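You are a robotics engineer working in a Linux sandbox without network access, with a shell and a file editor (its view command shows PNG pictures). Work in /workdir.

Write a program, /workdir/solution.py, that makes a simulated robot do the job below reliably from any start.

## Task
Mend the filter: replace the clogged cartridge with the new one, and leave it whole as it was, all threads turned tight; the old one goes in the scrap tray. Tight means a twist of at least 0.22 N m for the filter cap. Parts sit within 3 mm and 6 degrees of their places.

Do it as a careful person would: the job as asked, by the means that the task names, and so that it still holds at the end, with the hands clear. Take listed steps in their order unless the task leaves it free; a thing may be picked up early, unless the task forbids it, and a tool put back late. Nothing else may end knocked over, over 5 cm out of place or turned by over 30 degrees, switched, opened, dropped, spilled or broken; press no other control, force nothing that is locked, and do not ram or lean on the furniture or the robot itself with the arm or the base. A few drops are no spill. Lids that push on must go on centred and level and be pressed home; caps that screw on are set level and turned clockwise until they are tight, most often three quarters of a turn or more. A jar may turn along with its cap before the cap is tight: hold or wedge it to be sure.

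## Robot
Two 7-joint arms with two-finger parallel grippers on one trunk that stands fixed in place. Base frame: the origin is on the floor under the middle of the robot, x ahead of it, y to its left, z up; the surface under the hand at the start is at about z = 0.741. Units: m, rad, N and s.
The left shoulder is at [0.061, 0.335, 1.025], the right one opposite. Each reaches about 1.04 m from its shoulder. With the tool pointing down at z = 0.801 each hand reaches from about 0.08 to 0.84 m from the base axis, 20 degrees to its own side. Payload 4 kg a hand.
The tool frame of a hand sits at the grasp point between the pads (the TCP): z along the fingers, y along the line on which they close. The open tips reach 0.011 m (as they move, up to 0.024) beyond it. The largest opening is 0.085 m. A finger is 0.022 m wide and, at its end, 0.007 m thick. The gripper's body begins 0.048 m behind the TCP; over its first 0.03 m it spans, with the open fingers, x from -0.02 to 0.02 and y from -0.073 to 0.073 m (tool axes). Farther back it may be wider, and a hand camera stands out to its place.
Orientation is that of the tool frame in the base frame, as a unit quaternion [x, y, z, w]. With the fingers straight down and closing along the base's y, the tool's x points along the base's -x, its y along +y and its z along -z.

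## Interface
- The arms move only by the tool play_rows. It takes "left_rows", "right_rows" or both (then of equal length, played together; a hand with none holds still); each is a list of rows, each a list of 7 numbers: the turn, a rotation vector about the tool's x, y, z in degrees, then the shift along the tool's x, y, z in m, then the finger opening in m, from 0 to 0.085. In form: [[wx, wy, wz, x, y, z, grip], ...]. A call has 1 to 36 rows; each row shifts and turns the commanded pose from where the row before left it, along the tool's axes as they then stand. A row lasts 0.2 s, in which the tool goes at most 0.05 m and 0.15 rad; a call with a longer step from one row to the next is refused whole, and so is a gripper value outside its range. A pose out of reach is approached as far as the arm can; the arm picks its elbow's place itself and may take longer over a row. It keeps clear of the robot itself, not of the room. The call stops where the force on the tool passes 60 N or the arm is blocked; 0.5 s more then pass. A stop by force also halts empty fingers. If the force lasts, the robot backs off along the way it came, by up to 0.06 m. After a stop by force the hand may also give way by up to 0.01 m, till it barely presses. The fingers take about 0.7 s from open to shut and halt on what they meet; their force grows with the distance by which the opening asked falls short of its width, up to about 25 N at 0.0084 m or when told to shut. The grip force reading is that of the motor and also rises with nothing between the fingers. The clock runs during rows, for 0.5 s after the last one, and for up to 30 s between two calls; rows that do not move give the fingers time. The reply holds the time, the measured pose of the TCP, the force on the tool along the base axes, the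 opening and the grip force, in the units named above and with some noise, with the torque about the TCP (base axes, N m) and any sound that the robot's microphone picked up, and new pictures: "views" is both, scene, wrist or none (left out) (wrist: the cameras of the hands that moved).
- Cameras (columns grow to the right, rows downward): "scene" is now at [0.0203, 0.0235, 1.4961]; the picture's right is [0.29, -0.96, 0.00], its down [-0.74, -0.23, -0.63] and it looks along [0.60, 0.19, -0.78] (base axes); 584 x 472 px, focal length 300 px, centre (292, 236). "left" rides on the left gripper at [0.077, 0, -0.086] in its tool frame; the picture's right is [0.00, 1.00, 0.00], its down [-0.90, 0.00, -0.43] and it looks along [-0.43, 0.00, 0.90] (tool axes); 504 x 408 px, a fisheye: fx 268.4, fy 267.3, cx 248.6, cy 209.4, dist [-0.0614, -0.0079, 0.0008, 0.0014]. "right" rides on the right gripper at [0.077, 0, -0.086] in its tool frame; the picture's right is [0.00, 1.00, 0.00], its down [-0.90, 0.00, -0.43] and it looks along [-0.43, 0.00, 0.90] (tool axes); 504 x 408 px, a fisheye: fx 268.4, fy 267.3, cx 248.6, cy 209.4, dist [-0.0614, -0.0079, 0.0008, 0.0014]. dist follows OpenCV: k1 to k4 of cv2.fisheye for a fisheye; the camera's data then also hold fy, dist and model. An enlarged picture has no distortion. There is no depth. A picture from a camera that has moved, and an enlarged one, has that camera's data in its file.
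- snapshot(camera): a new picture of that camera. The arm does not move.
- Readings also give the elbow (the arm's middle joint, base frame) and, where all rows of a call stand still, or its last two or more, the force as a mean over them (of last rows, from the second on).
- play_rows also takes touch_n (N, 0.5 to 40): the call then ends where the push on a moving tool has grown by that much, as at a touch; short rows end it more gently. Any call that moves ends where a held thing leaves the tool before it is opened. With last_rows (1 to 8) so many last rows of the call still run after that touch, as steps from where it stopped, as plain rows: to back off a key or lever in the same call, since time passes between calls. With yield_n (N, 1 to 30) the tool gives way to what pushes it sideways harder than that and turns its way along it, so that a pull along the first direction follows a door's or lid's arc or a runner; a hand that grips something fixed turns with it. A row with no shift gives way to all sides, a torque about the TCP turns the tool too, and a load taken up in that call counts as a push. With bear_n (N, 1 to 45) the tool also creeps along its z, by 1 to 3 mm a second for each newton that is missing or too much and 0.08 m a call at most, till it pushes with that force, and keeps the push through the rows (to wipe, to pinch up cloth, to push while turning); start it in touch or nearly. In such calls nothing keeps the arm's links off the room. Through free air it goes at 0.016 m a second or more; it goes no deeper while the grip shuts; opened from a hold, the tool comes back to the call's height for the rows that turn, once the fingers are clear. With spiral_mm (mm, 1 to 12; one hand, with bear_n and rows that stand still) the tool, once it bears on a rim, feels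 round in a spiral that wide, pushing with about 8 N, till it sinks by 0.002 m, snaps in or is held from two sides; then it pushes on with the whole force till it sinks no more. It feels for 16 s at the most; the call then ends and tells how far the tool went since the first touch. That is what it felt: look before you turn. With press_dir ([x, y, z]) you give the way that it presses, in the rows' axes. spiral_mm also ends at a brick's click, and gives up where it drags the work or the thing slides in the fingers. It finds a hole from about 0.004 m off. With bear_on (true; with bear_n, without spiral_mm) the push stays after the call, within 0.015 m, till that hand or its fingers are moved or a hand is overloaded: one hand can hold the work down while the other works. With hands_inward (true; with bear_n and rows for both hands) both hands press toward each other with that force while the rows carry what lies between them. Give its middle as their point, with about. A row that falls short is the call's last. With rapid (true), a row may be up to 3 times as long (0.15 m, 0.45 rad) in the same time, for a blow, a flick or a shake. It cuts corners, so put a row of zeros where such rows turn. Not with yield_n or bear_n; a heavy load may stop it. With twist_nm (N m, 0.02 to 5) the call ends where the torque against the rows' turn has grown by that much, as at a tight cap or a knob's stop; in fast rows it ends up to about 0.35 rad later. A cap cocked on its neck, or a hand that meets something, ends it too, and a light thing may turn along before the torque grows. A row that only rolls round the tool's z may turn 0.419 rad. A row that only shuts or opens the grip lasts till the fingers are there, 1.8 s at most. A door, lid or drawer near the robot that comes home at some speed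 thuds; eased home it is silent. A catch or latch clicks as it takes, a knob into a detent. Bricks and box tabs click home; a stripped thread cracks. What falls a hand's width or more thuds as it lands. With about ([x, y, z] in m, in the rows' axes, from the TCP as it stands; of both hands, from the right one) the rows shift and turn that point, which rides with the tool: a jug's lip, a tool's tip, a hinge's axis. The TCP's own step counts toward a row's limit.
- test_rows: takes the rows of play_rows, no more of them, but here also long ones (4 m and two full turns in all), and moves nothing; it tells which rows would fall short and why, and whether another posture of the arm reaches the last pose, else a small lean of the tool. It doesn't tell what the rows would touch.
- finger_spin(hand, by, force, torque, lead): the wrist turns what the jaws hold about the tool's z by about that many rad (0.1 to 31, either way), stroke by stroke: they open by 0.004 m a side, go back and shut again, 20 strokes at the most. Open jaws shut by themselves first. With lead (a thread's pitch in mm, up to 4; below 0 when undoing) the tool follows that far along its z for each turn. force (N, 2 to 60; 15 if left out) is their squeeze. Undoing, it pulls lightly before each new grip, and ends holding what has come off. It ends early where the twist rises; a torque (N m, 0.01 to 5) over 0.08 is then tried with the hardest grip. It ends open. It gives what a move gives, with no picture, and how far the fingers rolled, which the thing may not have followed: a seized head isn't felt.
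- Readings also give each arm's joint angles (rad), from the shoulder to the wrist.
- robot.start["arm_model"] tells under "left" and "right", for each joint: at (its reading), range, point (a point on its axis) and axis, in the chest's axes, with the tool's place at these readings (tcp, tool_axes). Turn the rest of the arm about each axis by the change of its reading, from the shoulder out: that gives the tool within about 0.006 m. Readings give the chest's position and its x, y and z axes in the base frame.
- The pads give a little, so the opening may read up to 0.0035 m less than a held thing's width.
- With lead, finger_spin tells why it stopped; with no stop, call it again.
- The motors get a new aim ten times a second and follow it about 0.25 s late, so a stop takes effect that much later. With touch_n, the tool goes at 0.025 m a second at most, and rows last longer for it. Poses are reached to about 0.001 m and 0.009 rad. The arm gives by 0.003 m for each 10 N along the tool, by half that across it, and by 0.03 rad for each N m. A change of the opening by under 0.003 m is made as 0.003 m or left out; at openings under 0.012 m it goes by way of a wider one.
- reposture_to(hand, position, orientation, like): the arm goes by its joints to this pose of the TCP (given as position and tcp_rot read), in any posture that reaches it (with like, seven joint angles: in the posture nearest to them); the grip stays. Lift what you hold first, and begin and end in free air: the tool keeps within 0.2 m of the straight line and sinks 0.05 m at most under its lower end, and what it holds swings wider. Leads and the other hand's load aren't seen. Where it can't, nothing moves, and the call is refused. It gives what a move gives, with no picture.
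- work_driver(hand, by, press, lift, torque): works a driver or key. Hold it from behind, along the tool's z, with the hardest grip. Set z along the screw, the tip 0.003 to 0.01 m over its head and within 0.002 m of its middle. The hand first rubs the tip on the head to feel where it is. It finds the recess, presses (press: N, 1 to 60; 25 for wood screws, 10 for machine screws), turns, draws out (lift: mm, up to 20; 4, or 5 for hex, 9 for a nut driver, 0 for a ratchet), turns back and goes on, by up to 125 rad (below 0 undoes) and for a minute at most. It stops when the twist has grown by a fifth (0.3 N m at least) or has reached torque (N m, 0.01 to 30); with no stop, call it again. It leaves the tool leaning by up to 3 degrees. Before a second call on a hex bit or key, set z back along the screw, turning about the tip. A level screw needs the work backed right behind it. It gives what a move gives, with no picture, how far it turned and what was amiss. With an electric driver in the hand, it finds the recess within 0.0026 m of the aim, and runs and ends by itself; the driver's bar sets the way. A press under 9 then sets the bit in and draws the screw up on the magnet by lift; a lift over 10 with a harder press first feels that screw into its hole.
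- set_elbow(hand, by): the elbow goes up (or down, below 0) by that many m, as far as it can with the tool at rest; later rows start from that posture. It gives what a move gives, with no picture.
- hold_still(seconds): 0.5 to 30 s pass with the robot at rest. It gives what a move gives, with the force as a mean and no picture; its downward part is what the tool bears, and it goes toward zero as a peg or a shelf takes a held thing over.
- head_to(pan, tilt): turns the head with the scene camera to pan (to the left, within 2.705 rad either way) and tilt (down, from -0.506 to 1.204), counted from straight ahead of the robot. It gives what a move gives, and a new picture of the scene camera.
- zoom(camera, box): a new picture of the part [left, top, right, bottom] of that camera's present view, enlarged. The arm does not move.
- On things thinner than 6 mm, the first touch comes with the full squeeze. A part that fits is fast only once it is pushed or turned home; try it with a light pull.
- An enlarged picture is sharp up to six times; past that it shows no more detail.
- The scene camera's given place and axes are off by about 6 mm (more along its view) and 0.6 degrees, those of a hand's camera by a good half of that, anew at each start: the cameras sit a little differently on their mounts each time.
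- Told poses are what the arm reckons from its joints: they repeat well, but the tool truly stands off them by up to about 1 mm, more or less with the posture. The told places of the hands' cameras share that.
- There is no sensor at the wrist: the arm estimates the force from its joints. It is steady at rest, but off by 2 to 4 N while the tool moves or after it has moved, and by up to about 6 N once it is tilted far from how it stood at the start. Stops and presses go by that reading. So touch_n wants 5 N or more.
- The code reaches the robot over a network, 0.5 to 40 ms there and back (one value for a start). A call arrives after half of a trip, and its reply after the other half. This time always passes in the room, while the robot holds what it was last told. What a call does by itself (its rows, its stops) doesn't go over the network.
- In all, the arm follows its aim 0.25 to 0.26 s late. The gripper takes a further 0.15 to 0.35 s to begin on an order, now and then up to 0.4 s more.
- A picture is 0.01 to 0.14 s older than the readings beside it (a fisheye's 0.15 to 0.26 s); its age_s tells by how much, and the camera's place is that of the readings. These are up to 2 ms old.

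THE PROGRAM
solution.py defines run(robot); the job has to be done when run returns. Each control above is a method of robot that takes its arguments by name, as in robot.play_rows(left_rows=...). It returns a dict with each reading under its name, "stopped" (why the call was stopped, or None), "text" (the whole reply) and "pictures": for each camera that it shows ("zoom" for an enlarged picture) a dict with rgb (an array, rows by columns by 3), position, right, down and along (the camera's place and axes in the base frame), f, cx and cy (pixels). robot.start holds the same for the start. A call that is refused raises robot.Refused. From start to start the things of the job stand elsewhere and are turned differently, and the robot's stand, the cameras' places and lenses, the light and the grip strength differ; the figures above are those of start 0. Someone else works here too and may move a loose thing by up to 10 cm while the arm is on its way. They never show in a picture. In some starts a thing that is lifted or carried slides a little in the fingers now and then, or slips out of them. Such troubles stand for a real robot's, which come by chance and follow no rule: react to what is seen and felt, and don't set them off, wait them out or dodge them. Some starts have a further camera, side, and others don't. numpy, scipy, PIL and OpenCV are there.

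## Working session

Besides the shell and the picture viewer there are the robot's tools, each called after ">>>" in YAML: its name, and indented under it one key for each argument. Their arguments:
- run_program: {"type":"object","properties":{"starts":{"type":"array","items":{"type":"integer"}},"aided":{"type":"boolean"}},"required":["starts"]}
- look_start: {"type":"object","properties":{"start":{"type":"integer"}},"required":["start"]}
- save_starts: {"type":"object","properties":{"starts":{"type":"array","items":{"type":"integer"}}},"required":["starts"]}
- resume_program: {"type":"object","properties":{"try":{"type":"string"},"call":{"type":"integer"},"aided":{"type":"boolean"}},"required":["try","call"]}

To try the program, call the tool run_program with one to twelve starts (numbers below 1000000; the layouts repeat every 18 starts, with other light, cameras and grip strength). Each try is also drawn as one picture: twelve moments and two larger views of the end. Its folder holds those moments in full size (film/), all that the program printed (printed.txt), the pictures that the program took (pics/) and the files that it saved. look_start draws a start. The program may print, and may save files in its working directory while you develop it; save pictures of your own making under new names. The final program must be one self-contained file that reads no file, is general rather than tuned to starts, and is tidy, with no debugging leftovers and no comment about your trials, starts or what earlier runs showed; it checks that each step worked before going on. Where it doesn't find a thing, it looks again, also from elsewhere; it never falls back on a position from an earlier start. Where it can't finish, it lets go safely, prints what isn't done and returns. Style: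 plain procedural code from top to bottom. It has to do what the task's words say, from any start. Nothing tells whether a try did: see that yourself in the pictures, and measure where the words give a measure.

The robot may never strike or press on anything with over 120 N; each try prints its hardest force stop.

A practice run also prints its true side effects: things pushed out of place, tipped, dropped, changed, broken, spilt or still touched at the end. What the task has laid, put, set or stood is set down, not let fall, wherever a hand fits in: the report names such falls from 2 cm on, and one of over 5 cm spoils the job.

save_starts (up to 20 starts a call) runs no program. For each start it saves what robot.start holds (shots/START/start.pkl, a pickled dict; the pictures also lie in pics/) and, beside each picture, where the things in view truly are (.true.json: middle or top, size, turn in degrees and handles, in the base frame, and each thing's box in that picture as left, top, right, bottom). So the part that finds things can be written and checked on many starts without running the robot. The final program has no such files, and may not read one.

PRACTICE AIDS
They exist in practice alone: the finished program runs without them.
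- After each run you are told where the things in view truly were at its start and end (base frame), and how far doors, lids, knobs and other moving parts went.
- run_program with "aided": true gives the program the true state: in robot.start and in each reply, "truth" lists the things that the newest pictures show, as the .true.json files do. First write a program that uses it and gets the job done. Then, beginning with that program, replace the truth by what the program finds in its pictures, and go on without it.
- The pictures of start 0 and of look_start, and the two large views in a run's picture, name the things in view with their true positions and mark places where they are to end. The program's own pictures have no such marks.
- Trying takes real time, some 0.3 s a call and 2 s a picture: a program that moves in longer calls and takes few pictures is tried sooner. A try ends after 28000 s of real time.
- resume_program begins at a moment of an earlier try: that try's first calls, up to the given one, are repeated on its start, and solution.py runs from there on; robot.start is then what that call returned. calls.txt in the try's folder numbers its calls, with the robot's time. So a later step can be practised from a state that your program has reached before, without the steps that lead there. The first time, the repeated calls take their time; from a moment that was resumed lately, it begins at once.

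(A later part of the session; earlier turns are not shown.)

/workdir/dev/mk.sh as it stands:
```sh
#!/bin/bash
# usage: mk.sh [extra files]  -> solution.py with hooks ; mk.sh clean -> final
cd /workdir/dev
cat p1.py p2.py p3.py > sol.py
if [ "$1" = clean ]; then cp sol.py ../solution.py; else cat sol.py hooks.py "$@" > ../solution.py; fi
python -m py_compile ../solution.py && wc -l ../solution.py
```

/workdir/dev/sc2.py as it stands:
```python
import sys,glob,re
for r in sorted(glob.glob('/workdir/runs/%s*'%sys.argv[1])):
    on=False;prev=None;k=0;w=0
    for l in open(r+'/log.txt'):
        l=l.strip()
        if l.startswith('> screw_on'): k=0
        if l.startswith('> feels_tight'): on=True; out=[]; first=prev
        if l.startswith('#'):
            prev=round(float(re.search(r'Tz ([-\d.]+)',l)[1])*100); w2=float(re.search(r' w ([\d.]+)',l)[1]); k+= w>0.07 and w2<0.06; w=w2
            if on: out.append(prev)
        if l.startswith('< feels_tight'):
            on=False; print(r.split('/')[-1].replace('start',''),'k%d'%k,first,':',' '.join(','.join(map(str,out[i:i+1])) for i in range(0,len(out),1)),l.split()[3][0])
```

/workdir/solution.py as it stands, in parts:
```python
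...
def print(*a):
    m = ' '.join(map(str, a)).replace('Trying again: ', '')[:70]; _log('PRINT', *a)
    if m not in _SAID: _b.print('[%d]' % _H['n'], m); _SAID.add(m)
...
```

```bash
cd /workdir/dev && cat p2.py
```

```text
def cap_hull(view, top):
    """How far the blue patch at the cap's top reaches in each direction of the picture."""
    spot = tuple(map(float, project(view, top)))
    patches = [c for c in contours(tinted(view, (0.2, *BLUE[1:]))) if cv2.contourArea(c) > 1500]
    if not patches:
        raise Trouble("the cap is not in sight")
    patch = max(patches, key=lambda c: cv2.pointPolygonTest(cv2.convexHull(c), spot, True))
    return (patch[:, 0] @ circle(48).T[:2]).max(0) + 0.5


def hull_misfit(view, hull, top):
    """By how many mm an upright cap with its top at that place overshoots the hull."""
    profile = ((0.027, 0.0), (0.0288, 0.0024), (0.0288, 0.0195))
    rings = [top + circle(96) * radius - UP * depth for radius, depth in profile]
    reach = (project(view, np.concatenate(rings)) @ circle(48).T[:2]).max(0)
    return (reach - hull) * 1000 * np.linalg.norm(top - view.eye) / view.focal[0]


def fit_cap_top(view, guess):
    hull = cap_hull(view, guess)
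    fit = least_squares(lambda top: hull_misfit(view, hull, top), guess, loss="soft_l1", f_scale=0.3, x_scale=1e-3)
    if np.abs(fit.fun).mean() > 0.6:
        raise Trouble("the cap does not stand level")
    return fit.x


def find_rectangle(views, tint, middle, size):
    """The level rectangle of that size with the tint inside it and not round it: its centre, axes and half sides."""
    offsets = grid(0.4, 0.002)
    mask = np.max([sample(tinted(view, tint), project(view, middle + offsets)) for view in views], 0)
    cv2.drawContours(mask, contours(mask), -1, 1, cv2.FILLED)
    inner = np.round(np.array(size) / 0.002).astype(int) | 1
    outer = inner + 10
    best, found = 0.42, None
    for angle in range(-90, 90):
        axes = Rotation.from_euler("z", angle, degrees=True).as_matrix()
        turned = sample(mask, (offsets @ axes.T[:, :2] + 0.4) / 0.002)
        within, whole = (cv2.boxFilter(turned, -1, box.tolist(), normalize=False, borderType=cv2.BORDER_CONSTANT)
                         for box in (inner, outer))
        scores = within / inner.prod() - (whole - within) / (outer.prod() - inner.prod())
        if scores.max() > best:
            best = scores.max()
            centre = middle + axes @ np.median(offsets[scores > best - 0.02], 0)
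            found = SimpleNamespace(centre=centre, axes=axes, half=np.array(size) / 2)
    return found


# ---------------------------------------------------------------- the arm

def bearing(vector):
    return np.degrees(np.arctan2(vector[1], vector[0]))


def outward(s, place):
    """The heading at which the wrist is in the middle of its range."""
    return bearing(place - s.shoulder)


def roll_of(s, place, heading):
    return (heading - outward(s, place) + 180) % 360 - 180


def tool_axes(heading, tilt, lean=0.0):
    """The tool frame with its camera toward the heading and the fingers tilted that way from straight down."""
    return Rotation.from_euler("ZYX", [heading, -tilt, lean], degrees=True).as_matrix() * [1, -1, -1]


def reading(s, name):
    return np.array(s.reply[f"{s.hand}_{name}"], float)


def pose(s):
    """The tool's place, heading, tilt and lean."""
    axes = Rotation.from_quat(reading(s, "tcp_rot")).as_matrix() * [1, -1, -1]
    heading, pitch, lean = Rotation.from_matrix(axes).as_euler("ZYX", degrees=True)
    return reading(s, "position"), heading, -pitch, lean


def headroom(s, place, heading, tilt):
    """How much higher the arm could hold the tool there; below zero it is out of reach."""
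    wrist = place - WRIST_TO_TCP * tool_axes(heading, tilt)[:, 2] - s.shoulder
    spare = ARM_REACH ** 2 - wrist[0] ** 2 - wrist[1] ** 2
    return np.sqrt(spare) - wrist[2] if spare > min(wrist[2], 0) ** 2 else -1.0


def overhead(s, place, heading, tilt):
    """The point over a place at which the hand clears all things; a load is kept low except over the filter."""
    height = ROD_TIP + (0.075 if s.doubt else 0.045)
    if s.load:
        room = np.linalg.norm((place - s.seat.centre) * FLAT) - 2 * s.load.radius
        height = max(np.interp(room, [0.01, 0.045], [ROD_TIP, 0.08]) + s.load.length + 0.022, ROD_TIP + 0.015)
    return place + UP * max(min(s.board + height - place[2], headroom(s, place, heading, tilt)), 0)


def rows_between(s, start, place, heading, tilt, step=0.03, turn=7.0, aloft=False):
    """Rows along a straight line or, aloft, over all things on it; each makes up for the rounding of the last."""
    first = np.array([outward(s, start[0]) + roll_of(s, start[0], start[1]), *start[2:]])
    change = np.array([outward(s, place) + roll_of(s, place, heading), tilt, 0.0]) - first
    count = int(max(np.linalg.norm(place - start[0]) / step, np.linalg.norm(change) / turn)) + 1
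    here, axes, rows = start[0], tool_axes(*first), []
    for share in np.arange(1, count + 1) / count:
        point, angles = start[0] + share * (place - start[0]), first + share * change
        if aloft:
            point = overhead(s, point, *angles[:2])
        stride = np.round((point - here) @ axes, 4)
        spin = np.round(Rotation.from_matrix(axes.T @ tool_axes(*angles)).as_rotvec(degrees=True), 1)
        here, axes = here + axes @ stride, axes @ Rotation.from_rotvec(spin, degrees=True).as_matrix()
        rows.append([*spin, *stride])
    return rows


def play(s, rows, **options):
    """Play rows at the present opening; tell whether the touch or twist asked for ended them."""
    for first in range(0, len(rows), 36):
        chunk = [[*map(float, row), s.opening] for row in rows[first:first + 36]]
        s.reply = s.robot.play_rows(**{s.hand + "_rows": chunk}, **options)
        stopped = s.reply["stopped"]
        if s.load and ("left the tool" in str(stopped) or reading(s, "grip_width") < s.load.radius):
            lost, s.load = s.load, None
            lost.centre = None
            raise Trouble(f"the {lost.name} slipped out of the fingers")
        if stopped and "asked" not in stopped:
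            raise Trouble(stopped)
        if stopped:
            return True
    return False


def wait(s, rows=2, **options):
    play(s, np.zeros((rows, 6)), **options)


def set_fingers(s, opening):
    s.opening = float(opening)
    wait(s)


def move(s, place, heading, tilt, step=0.03, aloft=False, **options):
    """Go to a pose; tell whether a touch ended the move."""
    for _ in range(3):
        if play(s, rows_between(s, pose(s), place, heading, tilt, step, aloft=aloft), **options):
            return True
        here, *angles = pose(s)
        if np.linalg.norm(here - place) < 0.005 and np.abs(tool_axes(*angles) - tool_axes(heading, tilt)).max() < 0.06:
            return False
        if np.linalg.norm(reading(s, "wrist_force")) > 10:
            break
    raise Trouble("the arm did not get to its place")


def shift(s, rise, step=0.015, **options):
    """Move the commanded pose straight up, or down, by that much."""
    count = int(abs(rise) / step) + 1
    return play(s, [[0, 0, 0, *(tool_axes(*pose(s)[1:])[2] * rise / count)]] * count, **options)


def rise(s):
    here, heading, tilt, _ = pose(s)
    above = overhead(s, here, heading, tilt)
    if above[2] > here[2] + 0.003:
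        move(s, above, heading, tilt, 0.015)


def travel(s, place, heading, tilt):
    """Go up, across and down to a pose."""
    rise(s)
    above = overhead(s, place, heading, tilt)
    move(s, above, heading, tilt, 0.018 if s.load else 0.04, aloft=bool(s.load))
    if above[2] > place[2] + 0.002:
        move(s, place, heading, tilt, 0.02)


def can_reach(s, place, heading, tilt):
    above = overhead(s, place, heading, tilt)
    rows = (rows_between(s, pose(s), above, heading, tilt, 0.08, 15.0)
            + rows_between(s, (above, heading, tilt, 0.0), place, heading, tilt, 0.08))
    reply = s.robot.test_rows(**{s.hand + "_rows": [[*map(float, row), s.opening] for row in rows]})
    return "every row is in reach" in reply["text"]


def take_posture(s):
    """Bring the elbow up and the wrist to the middle of its range, well above the work."""
    here = reading(s, "position")
    place = s.shoulder + 0.42 * unit((here - s.shoulder) * FLAT) + UP * 0.05
    heading = outward(s, place)
    s.reply = s.robot.reposture_to(
        hand=s.hand, position=place.tolist(),
        orientation=Rotation.from_matrix(tool_axes(heading, 0)).as_quat().tolist(),
        like=[float(-np.sign(s.shoulder[1]) * np.radians(heading)), 0.3, 0.0, 1.4, 0.0, 1.44, 0.0])


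# ---------------------------------------------------------------- finding things

def on_filter(s, part):
    """Where the middle of a part is when it has been set on the filter."""
    return s.seat.centre + UP * (part.foot + part.length / 2)


def half_height(part, axes):
    """How far the lowest point of a part lies under its middle."""
    return part.length / 2 * np.abs(axes[..., 2]) + part.radius * np.hypot(axes[..., 0], axes[..., 1])


def hand_view(s, picture):
    return remount(make_view(picture, s.balance), s.mount_error)


def look(s):
    wait(s, views="wrist")
    pictures = s.reply["pictures"] if s.hand in s.reply["pictures"] else s.robot.snapshot(camera=s.hand)["pictures"]
    return hand_view(s, pictures[s.hand])


def zoom(s, camera, view, point, reach):
    """An enlarged picture of what lies within reach of a point."""
    half = min(reach * view.focal[0] / np.linalg.norm(point - view.eye), 190)
    u, v = np.clip(project(view, point), half, np.array(view.image.shape[1::-1]) - half)
    box = [int(u - half), int(v - half), int(u + half), int(v + half)]
    return s.robot.zoom(camera=camera, box=box)["pictures"]["zoom"]


def look_closely(s, point, reach=0.06):
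    return hand_view(s, zoom(s, s.hand, look(s), point, reach))


def stand_over(s, point, height, back):
    """Hold the hand at a height above the board, set back from a point so that the camera is over it."""
    way = (point - s.shoulder) * FLAT
    place = s.shoulder * FLAT + UP * (s.board + height) + unit(way) * max(np.linalg.norm(way) - back, 0.28)
    tilt, s.opening = (pose(s)[2], 0.0) if s.load else (20, 0.085)
    while headroom(s, place, bearing(way), tilt) < 0.02:
        place = place - 0.01 * unit(way)
    travel(s, overhead(s, place, bearing(way), tilt) if s.load else place, bearing(way), tilt)


def survey(s, point, offsets):
    """Pictures from high up of the places at these offsets from a point."""
    views = []
    for offset in offsets:
        stray = s.random.uniform(-1, 1, 3) * min(s.doubt * 0.01, 0.04)
        stand_over(s, point + [*offset, 0] + stray, 0.18 if s.load else 0.25, 0.07)
        views.append(look(s))
    return views


def spot_filter(s):
    """Places of blue caps over brass that the head camera shows, the nearest first."""
    view = make_view(s.robot.head_to(pan=s.pan, tilt=0.95)["pictures"]["scene"])
    level = s.board + CAP_TOP - 0.01
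    view = make_view(zoom(s, "scene", view, view.eye + view.axes[:, 2], 0.5))
    brass = tinted(view, (-3.0, -0.7, 0.1, 1.0))
    places = []
    for patch in contours(tinted(view, BLUE)):
        left, top, width, height = cv2.boundingRect(patch)
        ray = view.axes @ [*(np.array([left + width / 2, top + height / 2]) - view.middle) / view.focal, 1]
        depth = (level - view.eye[2]) / ray[2]
        place = view.eye + depth * ray
        body = place + circle(24) * 0.036 + UP * (s.board + SEAT - 0.005 - level)
        if 0.04 < width * depth / view.focal[0] < 0.08 and sample(brass, project(view, body[None])).mean() > 0.25:
            places.append(place + UP * 0.01)
    return sorted(places, key=lambda place: place[0])


def outside(excess):
    """The distance from a box, below zero within it, from how far a point passes each pair of its sides."""
    return np.linalg.norm(np.maximum(excess, 0), axis=-1) + np.minimum(excess.max(-1), 0)


def filter_gap(s, points, boxes):
    """The distance from each point to the nearest of these boxes of the filter."""
    local = np.abs((points - s.seat.centre) @ s.plate.axes + UP * SEAT)
    return np.min([outside(local - half) for half in boxes], 0)


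def likeness(s, views, part, centres, axes, grain):
    """The match of each possible pose, weighted by tint; over the brass a clear part has none of its own."""
    over_brass = part.clear & (np.linalg.norm((centres - s.seat.centre) * FLAT, axis=1) < 0.03)
    weight = 0.3 + 0.4 * over_brass + tint_share(views, part, centres, axes)
    return match(views, part, centres, axes, grain) * weight * (filter_gap(s, centres, BODY_BOXES) > 0)


def guess_poses(s, views, part, margin):
    """The poses of a part, on the filter, the board or a margin round it, that fit the pictures best."""
    count = 400000
    axes = unit(s.random.normal(size=(count, 3)))
    axes[::4] = UP
    axes[1::4] = unit(axes[1::4] * FLAT)
    axes[2::16] = -UP
    spread = s.random.uniform(-1, 1, (count, 3))
    centres = s.plate.centre + (spread * [*(s.plate.half + margin), 0]) @ s.plate.axes.T
    centres[::5] = s.seat.centre + UP * 0.03 + spread[::5] * [0.04, 0.04, 0.06]
    centres[0] = s.seat.centre + UP * part.foot
    centres[:, 2] += half_height(part, axes)
    votes = [sample(cv2.blur(tinted(view, part.tint), (21, 21)), project(view, centres.reshape(400, -1, 3)))
             for view in views]
    keep = (np.mean(votes, 0).ravel() > 0.3) | (part.clear & (np.arange(count) % 25 == 0))
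    keep &= (centres - s.plate.centre) @ s.plate.axes[:, 0] < s.plate.half[0]
    centres, axes = centres[keep][:30000], axes[keep][:30000]
    if not len(centres):
        return []
    scores = likeness(s, views, part, centres, axes, 0.003)
    guesses = []
    while len(guesses) < 10 and scores.max() > 0.05:
        close = np.linalg.norm(centres - centres[scores.argmax()], axis=1) < 0.03
        best = np.argsort(-scores * close)[:min(12, close.sum())]
        centre, axis, _ = refine(views, part, centres[best], axes[best], np.eye(3), np.eye(3), [0.003, 0.0015])
        guesses.append((likeness(s, views, part, centre[None], axis[None], 0.0015)[0], centre, axis))
        scores[close] = 0
    return [guess[1:] for guess in sorted(guesses, key=lambda guess: -guess[0])[:3] if guess[0] > 0.12]


def end_match(views, part, centre, axis, end):
    """How well the rings of one end of a part alone fit the pictures."""
    alone = SimpleNamespace(**{**vars(part), "rings": [ring for ring in part.rings if ring[2] == end], "wall": (0, 0)})
    return match(views, alone, centre[None], axis[None], 0.0003)[0]


def hover(s, top):
    """Bring the camera over a point, with the open fingers clear above it."""
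    place = top + UP * 0.05
    heading = outward(s, place)
    tilt = next((tilt for tilt in (15, 25, 35) if headroom(s, place, heading, tilt) > 0.03), 45)
    s.opening = 0.085
    travel(s, place, heading, tilt)


def fit_upright(s, view, part):
    """Measure a part that stands near its last known place; tell whether it is there."""
    shifts = [[1, 0, 0], [0, 1, 0]] + ([] if part is s.seat else [2 * unit(part.centre - view.eye)])
    if part is s.cap:
        try:
            centre = fit_cap_top(view, part.centre + UP * part.length / 2) - UP * part.length / 2
        except Trouble:
            return False
        upturned = refine([view], part, centre + UP * 0.003, -UP, shifts, [], [0.001, 0.0005, 0.00025])[0]
        if np.linalg.norm(centre - part.centre) > 0.025 or end_match([view], part, upturned, -UP, -1) > 0.33:
            return False
    else:
        seeds = part.centre + grid(0.016, 0.0006).reshape(-1, 3)
        centre = seeds[match([view], part, seeds, np.tile(UP, (len(seeds), 1)), 0.0005).argmax()]
        centre = refine([view], part, centre, UP, shifts, [], [0.0005, 0.00025])[0]
        if end_match([view], part, centre, UP, 1) < 0.27:
            return False
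        if part.tint in (BROWN, WHITE) and tint_share([view], part, centre[None], UP[None])[0] < 0.4:
            return False
    part.centre, part.axis = centre, UP
    return True


def inspect_upright(s, part):
    hover(s, part.centre + UP * part.length / 2)
    return fit_upright(s, look_closely(s, part.centre + UP * part.length / 4), part)


def fit_any_pose(views, part, centre, axis):
    """Fit a part from a rough pose, either way up: its middle, its axis and the match."""
    middle = centre + axis * sum(part.wall) / 2
    return max((refine(views, part, middle - way * sum(part.wall) / 2, way, np.eye(3), np.eye(3),
                       [0.003, 0.002, 0.001, 0.0005]) for way in (axis, -axis)), key=lambda fit: fit[2])


def inspect_all_round(s, part, centre, axis):
    """Measure a part in any pose from three sides; tell whether it is there."""
    views = []
    for offset in circle(3) * 0.065:
        stand_over(s, centre + offset, max(0.18, centre[2] - s.board + 0.11), 0.055)
        views.append(look_closely(s, centre, 0.075))
    centre, axis, score = fit_any_pose(views, part, centre, axis)
    if score < (0.28 if part.clear else 0.34) or filter_gap(s, centre, BODY_BOXES) < 0:
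        return False
    if part.reversible and axis[2] < 0:
        axis = -axis
    part.centre, part.axis = centre, UP if axis[2] > 0.993 else axis
    return part.axis is not UP or inspect_upright(s, part) or score > 0.4


def follow_filter(s, views):
    """Notice if the filter's brass body has been pushed elsewhere on the board."""
    ground = s.plate.centre + grid(0.15, 0.002) @ s.plate.axes.T
    brass = np.max([sample(tinted(view, BRASS), project(view, ground + UP * 0.03)) for view in views], 0)
    share = cv2.blur(brass, (31, 61), borderType=cv2.BORDER_CONSTANT)
    place = ground.reshape(-1, 3)[share.argmax()] + UP * SEAT
    if share.max() > 0.25 and np.linalg.norm(place - s.seat.centre) > 0.014:
        s.seat.centre = place


def locate(s, part):
    """Measure where a part is: first at its last known place, then all over the board, then beside it."""
    if part.centre is not None and part.axis is UP and inspect_upright(s, part):
        return
    if part.centre is not None and part.axis is not UP and inspect_all_round(s, part, part.centre, part.axis):
        return
    for margin, offsets in ((0.0, [(0.0, 0.11), (-0.12, 0.0), (0.0, -0.11)]),
                            (0.15, [(-0.08, -0.24), (0.05, 0.0), (-0.08, 0.24)])):
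        views = survey(s, s.seat.centre, offsets)
        follow_filter(s, views)
        if any(inspect_all_round(s, part, *guess) for guess in guess_poses(s, views, part, margin)):
            return
    part.centre = None
    raise Trouble(f"the {part.name} is nowhere to be seen")


def locate_seat(s):
    """Measure the filter's axis by its gasket, and return the picture."""
    for _ in range(2):
        hover(s, s.seat.centre + UP * (ROD_TIP - SEAT - 0.005))
        view = look_closely(s, s.seat.centre + UP * 0.05)
        if fit_upright(s, view, s.seat):
            return view
        follow_filter(s, survey(s, s.seat.centre, [(-0.04, 0.05), (0.02, -0.05)]))
    raise Trouble("the filter's seat is nowhere to be seen")


def locate_tray(s):
    """Measure the scrap tray: first at its last known place, then from all round the filter."""
    level = s.seat.centre + UP * (TRAY_RIM - SEAT)
    points = [s.tray.centre] if s.tray else []
    for point in points + [level + [x, y, 0] for x, y in ((0, -0.15), (-0.1, -0.2), (-0.12, 0), (0, 0.15))]:
        tray = find_rectangle(survey(s, point, [(0, 0)]), RED, level, TRAY_SIZE)
        if tray:
            s.tray = tray
            return
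    raise Trouble("the scrap tray is nowhere to be seen")
```

```bash
cd /workdir/dev && ./mk.sh && awk 'length>120' sol.py | wc -l; cat ev.py yaw.py un.py; ls /workdir
```

```text
1187 ../solution.py
0
import sys,glob,re
# compact event list: drops, prints, true pose vs found pose
for r in sorted(glob.glob('/workdir/runs/%s*'%sys.argv[1])):
    print('==',r.split('/')[-1]); T={}; n=0; hot=False
    for l in open(r+'/log.txt'):
        l=l.strip()
        if l.startswith('#'): n=l.split()[0]
        if l.startswith('TRUE'):
            for m in re.finditer(r'(\w+)(\[.*?\]) t(\d+) y(-?\d+)',l): T[m[1]]=(eval(m[2]),int(m[3]),int(m[4]))
        if l.startswith('DROP'): print(' ',n,'DROP',l[l.index('['):])
        if l.startswith('PRINT'): print(' ',n,l[6:].replace('Trying again: ','')[:90]); hot=True
        if l.startswith('< fit_any_pose'):
            m=re.search(r'\((\[.*?\]),(\[.*?\]),([-\d.e]+)\) (\w+)',l) or re.search(r'\((\[.*?\]),(\[.*?\]),([-\d.e]+)\)()',l)
            c,a=eval(m[1]),eval(m[2]); t=T.get(cur)
            import math
            b=T.get('body',([0,0,0],))[0]
            if t: print('     ',n,cur,'rel',[round((x-y)*1000) for x,y in zip(t[0],[b[0],b[1],b[2]-0.067])],'t%d'%t[1],'err',[round((x-y)*1000) for x,y in zip(c,t[0])],'t%.0f'%math.degrees(math.acos(max(-1,min(1,a[2])))),'sc',m[3][:4])
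        if l.startswith('> fit_any_pose'):
            cur='old' if 'clogged' in l else 'new' if 'new' in l else 'bowl' if 'bowl' in l else 'cap'
import sys,glob,re
for p in sys.argv[1:]:
  for r in sorted(glob.glob('/workdir/runs/%s*'%p)):
    out=[];last=None;step='';sub=set()
    try: L=open(r+'/log.txt').readlines()
    except: continue
    for l in L:
        if l.startswith('> '): step=' '.join(l.split()[1:3])[:16]
        m=re.match(r'\s*> (unscrew|screw_on|put|pick)',l)
        if m: sub.add(m[1])
        if 'TRUE' in l:
            m=re.search(r'body(\[.*?\]) t(\d+) y(-?\d+)',l)
            if m:
                now=(*eval(m[1])[:2],int(m[3]))
                if last and (abs(now[2]-last[2])>=2 or abs(now[0]-last[0])+abs(now[1]-last[1])>0.003): out.append('%s%s dy%+d d%.0f'%(step,sorted(sub),now[2]-last[2],1000*((now[0]-last[0])**2+(now[1]-last[1])**2)**.5))
                last=now
            sub=set()
    if out: print(r[14:],'; '.join(out)[:200])
import sys,glob,re
for p in sys.argv[1:]:
  for r in sorted(glob.glob('/workdir/runs/%s*'%p)):
    rows=[];on=False;y=[]
    for l in open(r+'/log.txt'):
        if '> unscrew' in l: on=True
        m=re.search(r'TRUE.*body(\[.*?\]) t(\d+) y(-?\d+)',l)
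        if m and (not rows or len(y)<3): y.append((int(m[3]),eval(m[1]),bool(rows)))
        if on and '> put' in l: on=False
        if '> scrap' in l: break
        m=re.search(r'#\d+ t\S+ (\[.*?\]) F (\[.*?\]) Tz (\S+) w (\S+)',l)
        if on and m and float(m[4])<0.06: rows.append((eval(m[1]),eval(m[2]),float(m[3]),float(m[4])))
    n=len(rows)//3
    a=[k for k in y if not k[2]][-1]; b=y[-1]
    print(r[14:].replace('start',''),'n',n,'rise',[round((rows[3*i+2][0][2]-rows[3*i+1][0][2])*1e4) for i in range(6,n)],'dF',[round(rows[3*i+2][1][2]-rows[3*i+1][1][2]) for i in range(6,n)],'lat',[round((rows[3*i+1][1][0]**2+rows[3*i+1][1][1]**2)**.5) for i in range(n)],'dyaw',b[0]-a[0])
__pycache__
dev
last.sh
mont.py
pics
runs
shots
show.py
solution.py
start0
```

>>> run_program:
  starts: [135,140,141,142,143,144,145,146,147,148,149,150]
  aided: true

```text
start 135: the program ran to its end; ended at 528 s after 306 calls; force stops 0; side effects: none; picture: runs/025_start135/film.png
truly, at the start (base frame, m): new cartridge middle [0.726, 0.171, 0.784], turned 66.0 degrees; filter bowl middle [0.64, 0.019, 0.828], turned -95.0 degrees; filter cap middle [0.64, 0.019, 0.877], turned -95.0 degrees; clogged cartridge middle [0.64, 0.019, 0.824], turned -95.0 degrees; scrap tray top [0.616, -0.137, 0.75], turned -95.0 degrees; scrap tray middle [0.616, -0.137, 0.761], turned -95.0 degrees; filter body middle [0.64, 0.019, 0.813], turned -95.0 degrees
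truly, at the end (base frame, m): new cartridge middle [0.639, 0.019, 0.824], turned 51.0 degrees; filter bowl middle [0.641, 0.02, 0.828], turned -95.0 degrees; filter cap middle [0.64, 0.019, 0.877], turned 164.0 degrees; clogged cartridge middle [0.617, -0.138, 0.788], turned -107.0 degrees; scrap tray top [0.616, -0.137, 0.75], turned -95.0 degrees; filter body middle [0.64, 0.019, 0.813], turned -95.0 degrees; scrap tray middle [0.616, -0.137, 0.761], turned -95.0 degrees
[304] The filter is mended.
calls 306 time 527.9 hand left cpu 14

start 140: the program ran to its end; ended at 521 s after 277 calls; force stops 0; side effects: none; picture: runs/025_start140/film.png
truly, at the start (base frame, m): new cartridge middle [0.522, 0.349, 0.794], turned 80.0 degrees; filter bowl middle [0.495, 0.14, 0.838], turned -85.0 degrees; filter cap middle [0.495, 0.14, 0.888], turned -85.0 degrees; clogged cartridge middle [0.495, 0.14, 0.834], turned -85.0 degrees; scrap tray top [0.498, -0.019, 0.76], turned -85.0 degrees; green coupling middle [0.528, 0.461, 0.764], turned -120.0 degrees; scrap tray middle [0.498, -0.019, 0.771], turned -85.0 degrees; blue coupling middle [0.571, 0.524, 0.764], turned -88.0 degrees; orange coupling middle [0.622, 0.468, 0.764], turned -116.0 degrees; filter body middle [0.495, 0.14, 0.824], turned -85.0 degrees; pink coupling middle [0.664, 0.532, 0.764], turned -88.0 degrees; green tube middle [0.512, 0.673, 0.76]; filter work board middle [0.555, 0.144, 0.752], turned -85.0 degrees; filter leaflet middle [0.723, 0.158, 0.889], turned -85.0 degrees; inlet block middle [0.784, 0.519, 0.795], turned -85.0 degrees; orange tube middle [0.606, 0.68, 0.76]
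truly, at the end (base frame, m): new cartridge middle [0.495, 0.139, 0.834], turned 53.0 degrees; filter bowl middle [0.494, 0.14, 0.838], turned -86.0 degrees; filter cap middle [0.495, 0.14, 0.888], turned 177.0 degrees; clogged cartridge middle [0.5, -0.018, 0.798], turned -100.0 degrees; scrap tray top [0.498, -0.019, 0.76], turned -85.0 degrees; filter body middle [0.495, 0.14, 0.824], turned -86.0 degrees; scrap tray middle [0.498, -0.019, 0.771], turned -85.0 degrees; filter work board middle [0.555, 0.144, 0.752], turned -85.0 degrees; filter leaflet middle [0.723, 0.158, 0.889], turned -85.0 degrees
[275] The filter is mended.
calls 277 time 521.2 hand left cpu 11

start 141: the program ran to its end; ended at 518 s after 286 calls; force stops 0; side effects: none; picture: runs/025_start141/film.png
truly, at the start (base frame, m): new cartridge middle [0.502, 0.202, 0.787], turned -15.0 degrees; filter bowl middle [0.553, 0.062, 0.831], turned -88.0 degrees; filter cap middle [0.553, 0.062, 0.881], turned -88.0 degrees; clogged cartridge middle [0.553, 0.062, 0.827], turned -88.0 degrees; scrap tray top [0.548, -0.096, 0.753], turned -88.0 degrees; scrap tray middle [0.548, -0.096, 0.764], turned -88.0 degrees; filter body middle [0.553, 0.062, 0.816], turned -88.0 degrees; filter work board middle [0.613, 0.064, 0.744], turned -88.0 degrees; filter leaflet middle [0.781, 0.069, 0.881], turned -88.0 degrees; green coupling middle [0.602, 0.381, 0.757], turned -123.0 degrees
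truly, at the end (base frame, m): new cartridge middle [0.552, 0.061, 0.827], turned -28.0 degrees; filter bowl middle [0.552, 0.062, 0.831], turned -87.0 degrees; filter cap middle [0.552, 0.062, 0.881], turned 172.0 degrees; clogged cartridge middle [0.549, -0.101, 0.791], turned -101.0 degrees; scrap tray top [0.547, -0.095, 0.753], turned -88.0 degrees; filter body middle [0.552, 0.062, 0.816], turned -88.0 degrees; scrap tray middle [0.547, -0.095, 0.764], turned -88.0 degrees; filter work board middle [0.612, 0.064, 0.744], turned -88.0 degrees
[284] The filter is mended.
calls 286 time 517.8 hand left cpu 10

start 142: the program ran to its end; ended at 529 s after 282 calls; force stops 0; side effects: none; picture: runs/025_start142/film.png
truly, at the start (base frame, m): new cartridge middle [0.684, 0.175, 0.781], turned 72.0 degrees; filter bowl middle [0.654, -0.001, 0.825], turned -96.0 degrees; filter cap middle [0.654, -0.001, 0.875], turned -96.0 degrees; clogged cartridge middle [0.654, -0.001, 0.821], turned -96.0 degrees; scrap tray top [0.629, -0.158, 0.747], turned -96.0 degrees; scrap tray middle [0.629, -0.158, 0.758], turned -96.0 degrees; filter body middle [0.654, -0.001, 0.811], turned -96.0 degrees; filter work board middle [0.714, -0.007, 0.739], turned -96.0 degrees
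truly, at the end (base frame, m): new cartridge middle [0.654, -0.002, 0.821], turned 57.0 degrees; filter bowl middle [0.654, -0.002, 0.825], turned -89.0 degrees; filter cap middle [0.654, -0.001, 0.875], turned -31.0 degrees; clogged cartridge middle [0.629, -0.157, 0.785], turned -107.0 degrees; scrap tray top [0.629, -0.158, 0.747], turned -96.0 degrees; filter body middle [0.654, -0.001, 0.811], turned -96.0 degrees
[280] The filter is mended.
calls 282 time 528.7 hand left cpu 10

start 143: the program ran to its end; ended at 558 s after 320 calls; force stops 0; side effects: none; picture: runs/025_start143/film.png
truly, at the start (base frame, m): new cartridge middle [0.507, 0.235, 0.787], turned -126.0 degrees; filter bowl middle [0.526, 0.125, 0.831], turned -81.0 degrees; filter cap middle [0.526, 0.125, 0.881], turned -81.0 degrees; clogged cartridge middle [0.526, 0.125, 0.827], turned -81.0 degrees; scrap tray top [0.54, -0.033, 0.753], turned -81.0 degrees; green coupling middle [0.537, 0.447, 0.757], turned -116.0 degrees; orange coupling middle [0.63, 0.461, 0.757], turned -112.0 degrees; blue coupling middle [0.575, 0.514, 0.757], turned -84.0 degrees; pink coupling middle [0.667, 0.528, 0.757], turned -84.0 degrees; filter body middle [0.526, 0.125, 0.817], turned -81.0 degrees; filter leaflet middle [0.752, 0.159, 0.882], turned -81.0 degrees; filter work board middle [0.585, 0.134, 0.745], turned -81.0 degrees; inlet block middle [0.788, 0.523, 0.788], turned -81.0 degrees; scrap tray middle [0.54, -0.033, 0.764], turned -81.0 degrees; green tube middle [0.506, 0.658, 0.753]; orange tube middle [0.599, 0.672, 0.753]
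truly, at the end (base frame, m): new cartridge middle [0.525, 0.125, 0.827], turned -137.0 degrees; filter bowl middle [0.525, 0.125, 0.831], turned -83.0 degrees; filter cap middle [0.525, 0.125, 0.881], turned 180.0 degrees; clogged cartridge middle [0.54, -0.033, 0.791], turned -89.0 degrees; scrap tray top [0.539, -0.033, 0.753], turned -81.0 degrees; filter body middle [0.525, 0.125, 0.817], turned -81.0 degrees; scrap tray middle [0.539, -0.033, 0.764], turned -81.0 degrees; filter work board middle [0.585, 0.134, 0.745], turned -81.0 degrees; filter leaflet middle [0.752, 0.159, 0.882], turned -81.0 degrees
[182] the bowl slipped out of the fingers
[318] The filter is mended.
calls 320 time 558.3 hand left cpu 16

start 144: the program ran to its end; ended at 497 s after 278 calls; force stops 0; side effects: none; picture: runs/025_start144/film.png
truly, at the start (base frame, m): new cartridge middle [0.57, 0.248, 0.782], turned -20.0 degrees; filter bowl middle [0.544, 0.115, 0.826], turned -89.0 degrees; filter cap middle [0.544, 0.115, 0.875], turned -89.0 degrees; clogged cartridge middle [0.544, 0.115, 0.822], turned -89.0 degrees; scrap tray top [0.536, -0.043, 0.748], turned -89.0 degrees; scrap tray middle [0.536, -0.043, 0.759], turned -89.0 degrees; filter body middle [0.544, 0.115, 0.811], turned -89.0 degrees; filter work board middle [0.604, 0.116, 0.739], turned -89.0 degrees; filter leaflet middle [0.773, 0.118, 0.876], turned -89.0 degrees
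truly, at the end (base frame, m): new cartridge middle [0.544, 0.116, 0.822], turned -36.0 degrees; filter bowl middle [0.544, 0.115, 0.826], turned -84.0 degrees; filter cap middle [0.544, 0.115, 0.875], turned 166.0 degrees; clogged cartridge middle [0.538, -0.043, 0.786], turned -103.0 degrees; scrap tray top [0.537, -0.043, 0.748], turned -89.0 degrees; filter body middle [0.544, 0.115, 0.811], turned -90.0 degrees; scrap tray middle [0.537, -0.043, 0.759], turned -89.0 degrees; filter work board middle [0.604, 0.116, 0.739], turned -89.0 degrees
[276] The filter is mended.
calls 278 time 497.0 hand left cpu 10

start 145: the program ran to its end; ended at 500 s after 277 calls; force stops 0; side effects: none; picture: runs/025_start145/film.png
truly, at the start (base frame, m): new cartridge middle [0.453, 0.219, 0.793], turned 132.0 degrees; filter bowl middle [0.544, 0.053, 0.837], turned -78.0 degrees; filter cap middle [0.544, 0.053, 0.887], turned -78.0 degrees; clogged cartridge middle [0.544, 0.053, 0.833], turned -78.0 degrees; scrap tray top [0.566, -0.104, 0.759], turned -78.0 degrees; green coupling middle [0.537, 0.375, 0.763], turned -113.0 degrees; filter body middle [0.544, 0.053, 0.822], turned -78.0 degrees; orange coupling middle [0.629, 0.394, 0.763], turned -109.0 degrees; blue coupling middle [0.571, 0.444, 0.763], turned -81.0 degrees; filter work board middle [0.602, 0.065, 0.75], turned -78.0 degrees; filter leaflet middle [0.768, 0.099, 0.887], turned -78.0 degrees; pink coupling middle [0.663, 0.463, 0.763], turned -81.0 degrees; scrap tray middle [0.566, -0.104, 0.77], turned -78.0 degrees; green tube middle [0.495, 0.584, 0.758]
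truly, at the end (base frame, m): new cartridge middle [0.544, 0.054, 0.833], turned 118.0 degrees; filter bowl middle [0.543, 0.053, 0.837], turned -82.0 degrees; filter cap middle [0.543, 0.053, 0.887], turned 180.0 degrees; clogged cartridge middle [0.567, -0.104, 0.797], turned -88.0 degrees; scrap tray top [0.566, -0.104, 0.759], turned -78.0 degrees; filter body middle [0.543, 0.053, 0.822], turned -79.0 degrees; filter work board middle [0.602, 0.065, 0.75], turned -78.0 degrees; scrap tray middle [0.566, -0.104, 0.77], turned -78.0 degrees
[275] The filter is mended.
calls 277 time 499.8 hand left cpu 10

start 146: the program ran to its end; ended at 502 s after 277 calls; force stops 0; side effects: none; picture: runs/025_start146/film.png
truly, at the start (base frame, m): new cartridge middle [0.415, 0.283, 0.781], turned 57.0 degrees; filter bowl middle [0.494, 0.106, 0.825], turned -80.0 degrees; filter cap middle [0.494, 0.106, 0.875], turned -80.0 degrees; clogged cartridge middle [0.494, 0.106, 0.821], turned -80.0 degrees; scrap tray top [0.511, -0.052, 0.747], turned -80.0 degrees; scrap tray middle [0.511, -0.052, 0.758], turned -80.0 degrees; filter body middle [0.494, 0.106, 0.81], turned -80.0 degrees; filter work board middle [0.554, 0.116, 0.738], turned -80.0 degrees; filter leaflet middle [0.72, 0.144, 0.876], turned -80.0 degrees; green coupling middle [0.499, 0.429, 0.751], turned -115.0 degrees
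truly, at the end (base frame, m): new cartridge middle [0.494, 0.108, 0.821], turned 37.0 degrees; filter bowl middle [0.495, 0.106, 0.825], turned -82.0 degrees; filter cap middle [0.494, 0.107, 0.875], turned -178.0 degrees; clogged cartridge middle [0.513, -0.051, 0.785], turned -93.0 degrees; scrap tray top [0.511, -0.051, 0.747], turned -80.0 degrees; filter body middle [0.494, 0.107, 0.81], turned -80.0 degrees; scrap tray middle [0.511, -0.051, 0.758], turned -80.0 degrees; filter work board middle [0.554, 0.116, 0.738], turned -80.0 degrees; filter leaflet middle [0.72, 0.145, 0.876], turned -80.0 degrees
[275] The filter is mended.
calls 277 time 501.9 hand left cpu 10

start 147: the program ran to its end; ended at 508 s after 277 calls; force stops 0; side effects: none; picture: runs/025_start147/film.png
truly, at the start (base frame, m): new cartridge middle [0.583, 0.283, 0.782], turned 156.0 degrees; filter bowl middle [0.524, 0.073, 0.826], turned -87.0 degrees; filter cap middle [0.524, 0.073, 0.876], turned -87.0 degrees; clogged cartridge middle [0.524, 0.073, 0.822], turned -87.0 degrees; scrap tray top [0.521, -0.086, 0.748], turned -87.0 degrees; green coupling middle [0.567, 0.393, 0.752], turned -122.0 degrees; filter body middle [0.524, 0.073, 0.811], turned -87.0 degrees; scrap tray middle [0.521, -0.086, 0.759], turned -87.0 degrees; filter work board middle [0.584, 0.076, 0.739], turned -87.0 degrees; orange coupling middle [0.661, 0.397, 0.752], turned -118.0 degrees; blue coupling middle [0.612, 0.455, 0.752], turned -90.0 degrees; filter leaflet middle [0.752, 0.084, 0.876], turned -87.0 degrees; pink coupling middle [0.705, 0.459, 0.752], turned -90.0 degrees
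truly, at the end (base frame, m): new cartridge middle [0.523, 0.072, 0.822], turned 132.0 degrees; filter bowl middle [0.523, 0.073, 0.826], turned -86.0 degrees; filter cap middle [0.523, 0.073, 0.876], turned 177.0 degrees; clogged cartridge middle [0.52, -0.085, 0.786], turned -100.0 degrees; scrap tray top [0.521, -0.086, 0.748], turned -87.0 degrees; filter body middle [0.523, 0.073, 0.811], turned -87.0 degrees; scrap tray middle [0.521, -0.086, 0.759], turned -87.0 degrees; filter work board middle [0.583, 0.076, 0.739], turned -87.0 degrees; filter leaflet middle [0.752, 0.084, 0.876], turned -87.0 degrees
[275] The filter is mended.
calls 277 time 507.8 hand left cpu 10

start 148: the program ran to its end; ended at 578 s after 314 calls; force stops 0; side effects: none; picture: runs/025_start148/film.png
truly, at the start (base frame, m): new cartridge middle [0.66, -0.117, 0.793], turned 79.0 degrees; filter bowl middle [0.557, -0.153, 0.837], turned -105.0 degrees; filter cap middle [0.557, -0.153, 0.886], turned -105.0 degrees; clogged cartridge middle [0.557, -0.153, 0.833], turned -105.0 degrees; scrap tray top [0.508, -0.303, 0.759], turned -105.0 degrees; scrap tray middle [0.508, -0.303, 0.77], turned -105.0 degrees; filter body middle [0.557, -0.153, 0.822], turned -105.0 degrees
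truly, at the end (base frame, m): new cartridge middle [0.556, -0.153, 0.833], turned 78.0 degrees; filter bowl middle [0.556, -0.152, 0.837], turned -120.0 degrees; filter cap middle [0.557, -0.153, 0.886], turned 155.0 degrees; clogged cartridge middle [0.508, -0.304, 0.797], turned -122.0 degrees; scrap tray top [0.508, -0.303, 0.759], turned -105.0 degrees; scrap tray middle [0.508, -0.303, 0.77], turned -105.0 degrees; filter body middle [0.557, -0.153, 0.822], turned -105.0 degrees; filter work board middle [0.615, -0.168, 0.75], turned -105.0 degrees; filter leaflet middle [0.778, -0.21, 0.887], turned -105.0 degrees
[108] the bowl slipped out of the fingers
[312] The filter is mended.
calls 314 time 577.6 hand right cpu 15

start 149: the program ran to its end; ended at 506 s after 277 calls; force stops 0; side effects: none; picture: runs/025_start149/film.png
truly, at the start (base frame, m): new cartridge middle [0.51, 0.076, 0.796], turned -150.0 degrees; filter bowl middle [0.514, -0.112, 0.84], turned -96.0 degrees; filter cap middle [0.514, -0.112, 0.89], turned -96.0 degrees; clogged cartridge middle [0.514, -0.112, 0.836], turned -96.0 degrees; scrap tray top [0.487, -0.268, 0.762], turned -96.0 degrees; scrap tray middle [0.487, -0.268, 0.773], turned -96.0 degrees; filter body middle [0.514, -0.112, 0.826], turned -96.0 degrees; green coupling middle [0.605, 0.197, 0.766], turned -131.0 degrees; filter leaflet middle [0.741, -0.136, 0.891], turned -96.0 degrees; filter work board middle [0.573, -0.119, 0.754], turned -96.0 degrees; orange coupling middle [0.699, 0.187, 0.766], turned -126.0 degrees; blue coupling middle [0.658, 0.252, 0.766], turned -98.0 degrees; pink coupling middle [0.752, 0.242, 0.766], turned -98.0 degrees
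truly, at the end (base frame, m): new cartridge middle [0.514, -0.112, 0.836], turned -167.0 degrees; filter bowl middle [0.513, -0.112, 0.84], turned -97.0 degrees; filter cap middle [0.513, -0.112, 0.89], turned 151.0 degrees; clogged cartridge middle [0.488, -0.267, 0.8], turned -114.0 degrees; scrap tray top [0.487, -0.268, 0.762], turned -96.0 degrees; scrap tray middle [0.487, -0.268, 0.773], turned -96.0 degrees; filter body middle [0.513, -0.112, 0.826], turned -96.0 degrees; filter work board middle [0.573, -0.119, 0.754], turned -96.0 degrees; filter leaflet middle [0.741, -0.136, 0.891], turned -96.0 degrees; green tube middle [0.628, 0.409, 0.762]
[275] The filter is mended.
calls 277 time 506.5 hand right cpu 10

start 150: the program ran to its end; ended at 558 s after 303 calls; force stops 0; side effects: none; picture: runs/025_start150/film.png
truly, at the start (base frame, m): new cartridge middle [0.732, 0.158, 0.778], turned 126.0 degrees; filter bowl middle [0.673, -0.006, 0.822], turned -101.0 degrees; filter cap middle [0.673, -0.006, 0.872], turned -101.0 degrees; clogged cartridge middle [0.673, -0.006, 0.818], turned -101.0 degrees; scrap tray top [0.633, -0.159, 0.744], turned -101.0 degrees; scrap tray middle [0.633, -0.159, 0.755], turned -101.0 degrees; filter body middle [0.673, -0.006, 0.807], turned -101.0 degrees
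truly, at the end (base frame, m): new cartridge middle [0.673, -0.005, 0.818], turned 109.0 degrees; filter bowl middle [0.673, -0.005, 0.822], turned -102.0 degrees; filter cap middle [0.673, -0.006, 0.872], turned -24.0 degrees; clogged cartridge middle [0.635, -0.159, 0.782], turned -114.0 degrees; scrap tray top [0.633, -0.159, 0.744], turned -101.0 degrees; filter body middle [0.673, -0.006, 0.807], turned -101.0 degrees
[301] The filter is mended.
calls 303 time 557.9 hand left cpu 14
```

```bash
cd /workdir/dev; python yaw.py 025; python ev.py 025 | head -40; python sc2.py 025; for r in /workdir/runs/025*; do echo -n "$(basename $r) "; awk '/> unscrew/{on=1} /> put/{on=0} on && /< turn_cap/{printf "%s", ($4=="True"?"T":".")} on && /< lifts_off/{printf "%s ", ($4=="True"?"L":"")}' $r/log.txt; echo; done
```

```text
== 025_start135
      #166 new rel [-11, 169, 38] t0 err [0, 0, 0] t0 sc 0.65
  #304 The filter is mended.
== 025_start140
  #275 The filter is mended.
== 025_start141
  #284 The filter is mended.
== 025_start142
  #280 The filter is mended.
== 025_start143
  #182 the bowl slipped out of the fingers
      #209 bowl rel [-96, -10, 41] t0 err [0, 0, 0] t180 sc 0.50
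  #318 The filter is mended.
== 025_start144
  #276 The filter is mended.
== 025_start145
  #275 The filter is mended.
== 025_start146
  #275 The filter is mended.
== 025_start147
  #275 The filter is mended.
== 025_start148
  #108 the bowl slipped out of the fingers
      #131 bowl rel [0, 0, 82] t0 err [1, 1, 1] t0 sc 0.38
  #312 The filter is mended.
== 025_start149
  #275 The filter is mended.
== 025_start150
      #172 new rel [114, 112, 38] t0 err [1, -1, 0] t179 sc 0.59
  #301 The filter is mended.
025_135 k1 29 : 35 29 31 22 19 17 10 12 11 18 12 19 15 14 F
025_135 k8 -42 : 46 54 T
025_140 k9 15 : 54 55 T
025_141 k2 12 : 17 6 16 10 -1 15 18 -1 -6 0 3 16 -4 4 F
025_141 k8 0 : 63 62 T
025_142 k9 -17 : 41 56 T
025_143 k9 -36 : 48 63 T
025_144 k9 -33 : 52 75 T
025_145 k9 -38 : 44 55 T
025_146 k9 -37 : 46 54 T
025_147 k9 7 : 40 52 T
025_148 k9 -2 : 50 52 T
025_149 k9 -59 : 45 41 77 T
025_150 k9 -99 : 10 84 T
025_start135 . . . . . . . .L 
025_start140 . . . . . . . .L 
025_start141 . . . . . . . .L 
025_start142 . . . . . . . . .L 
025_start143 . . . . . . . .L 
025_start144 . . . . . . . .L 
025_start145 . . . . . . . .L 
025_start146 . . . . . . . .L 
025_start147 . . . . . . . .L 
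025_start148 . . . . . . . .L 
025_start149 . . . . . . . .L 
025_start150 . . . . . . . . .L 
```

```bash
cd /workdir/dev && ./mk.sh clean && grep -n "open(\|pickle\|truth\|debug" ../solution.py; python -m pyflakes ../solution.py 2>&1 | head; python - <<'E'
import ast,re
src=open('/workdir/solution.py').read()
t=ast.parse(src)
names=[n.name for n in t.body if isinstance(n,ast.FunctionDef)]
for n in t.body:
    if isinstance(n,ast.Assign):
        for x in ast.walk(n.targets[0]):
            if isinstance(x,ast.Name): names.append(x.id)
print('unused:',[n for n in names if len(re.findall(r'\b%s\b'%n,src))<2])
E
md5sum ../solution.py
```

```text
1116 ../solution.py
python3.13: No module named pyflakes
unused: ['run']
e0cf248bdf6b3a0aac5337a307efb200  ../solution.py
```

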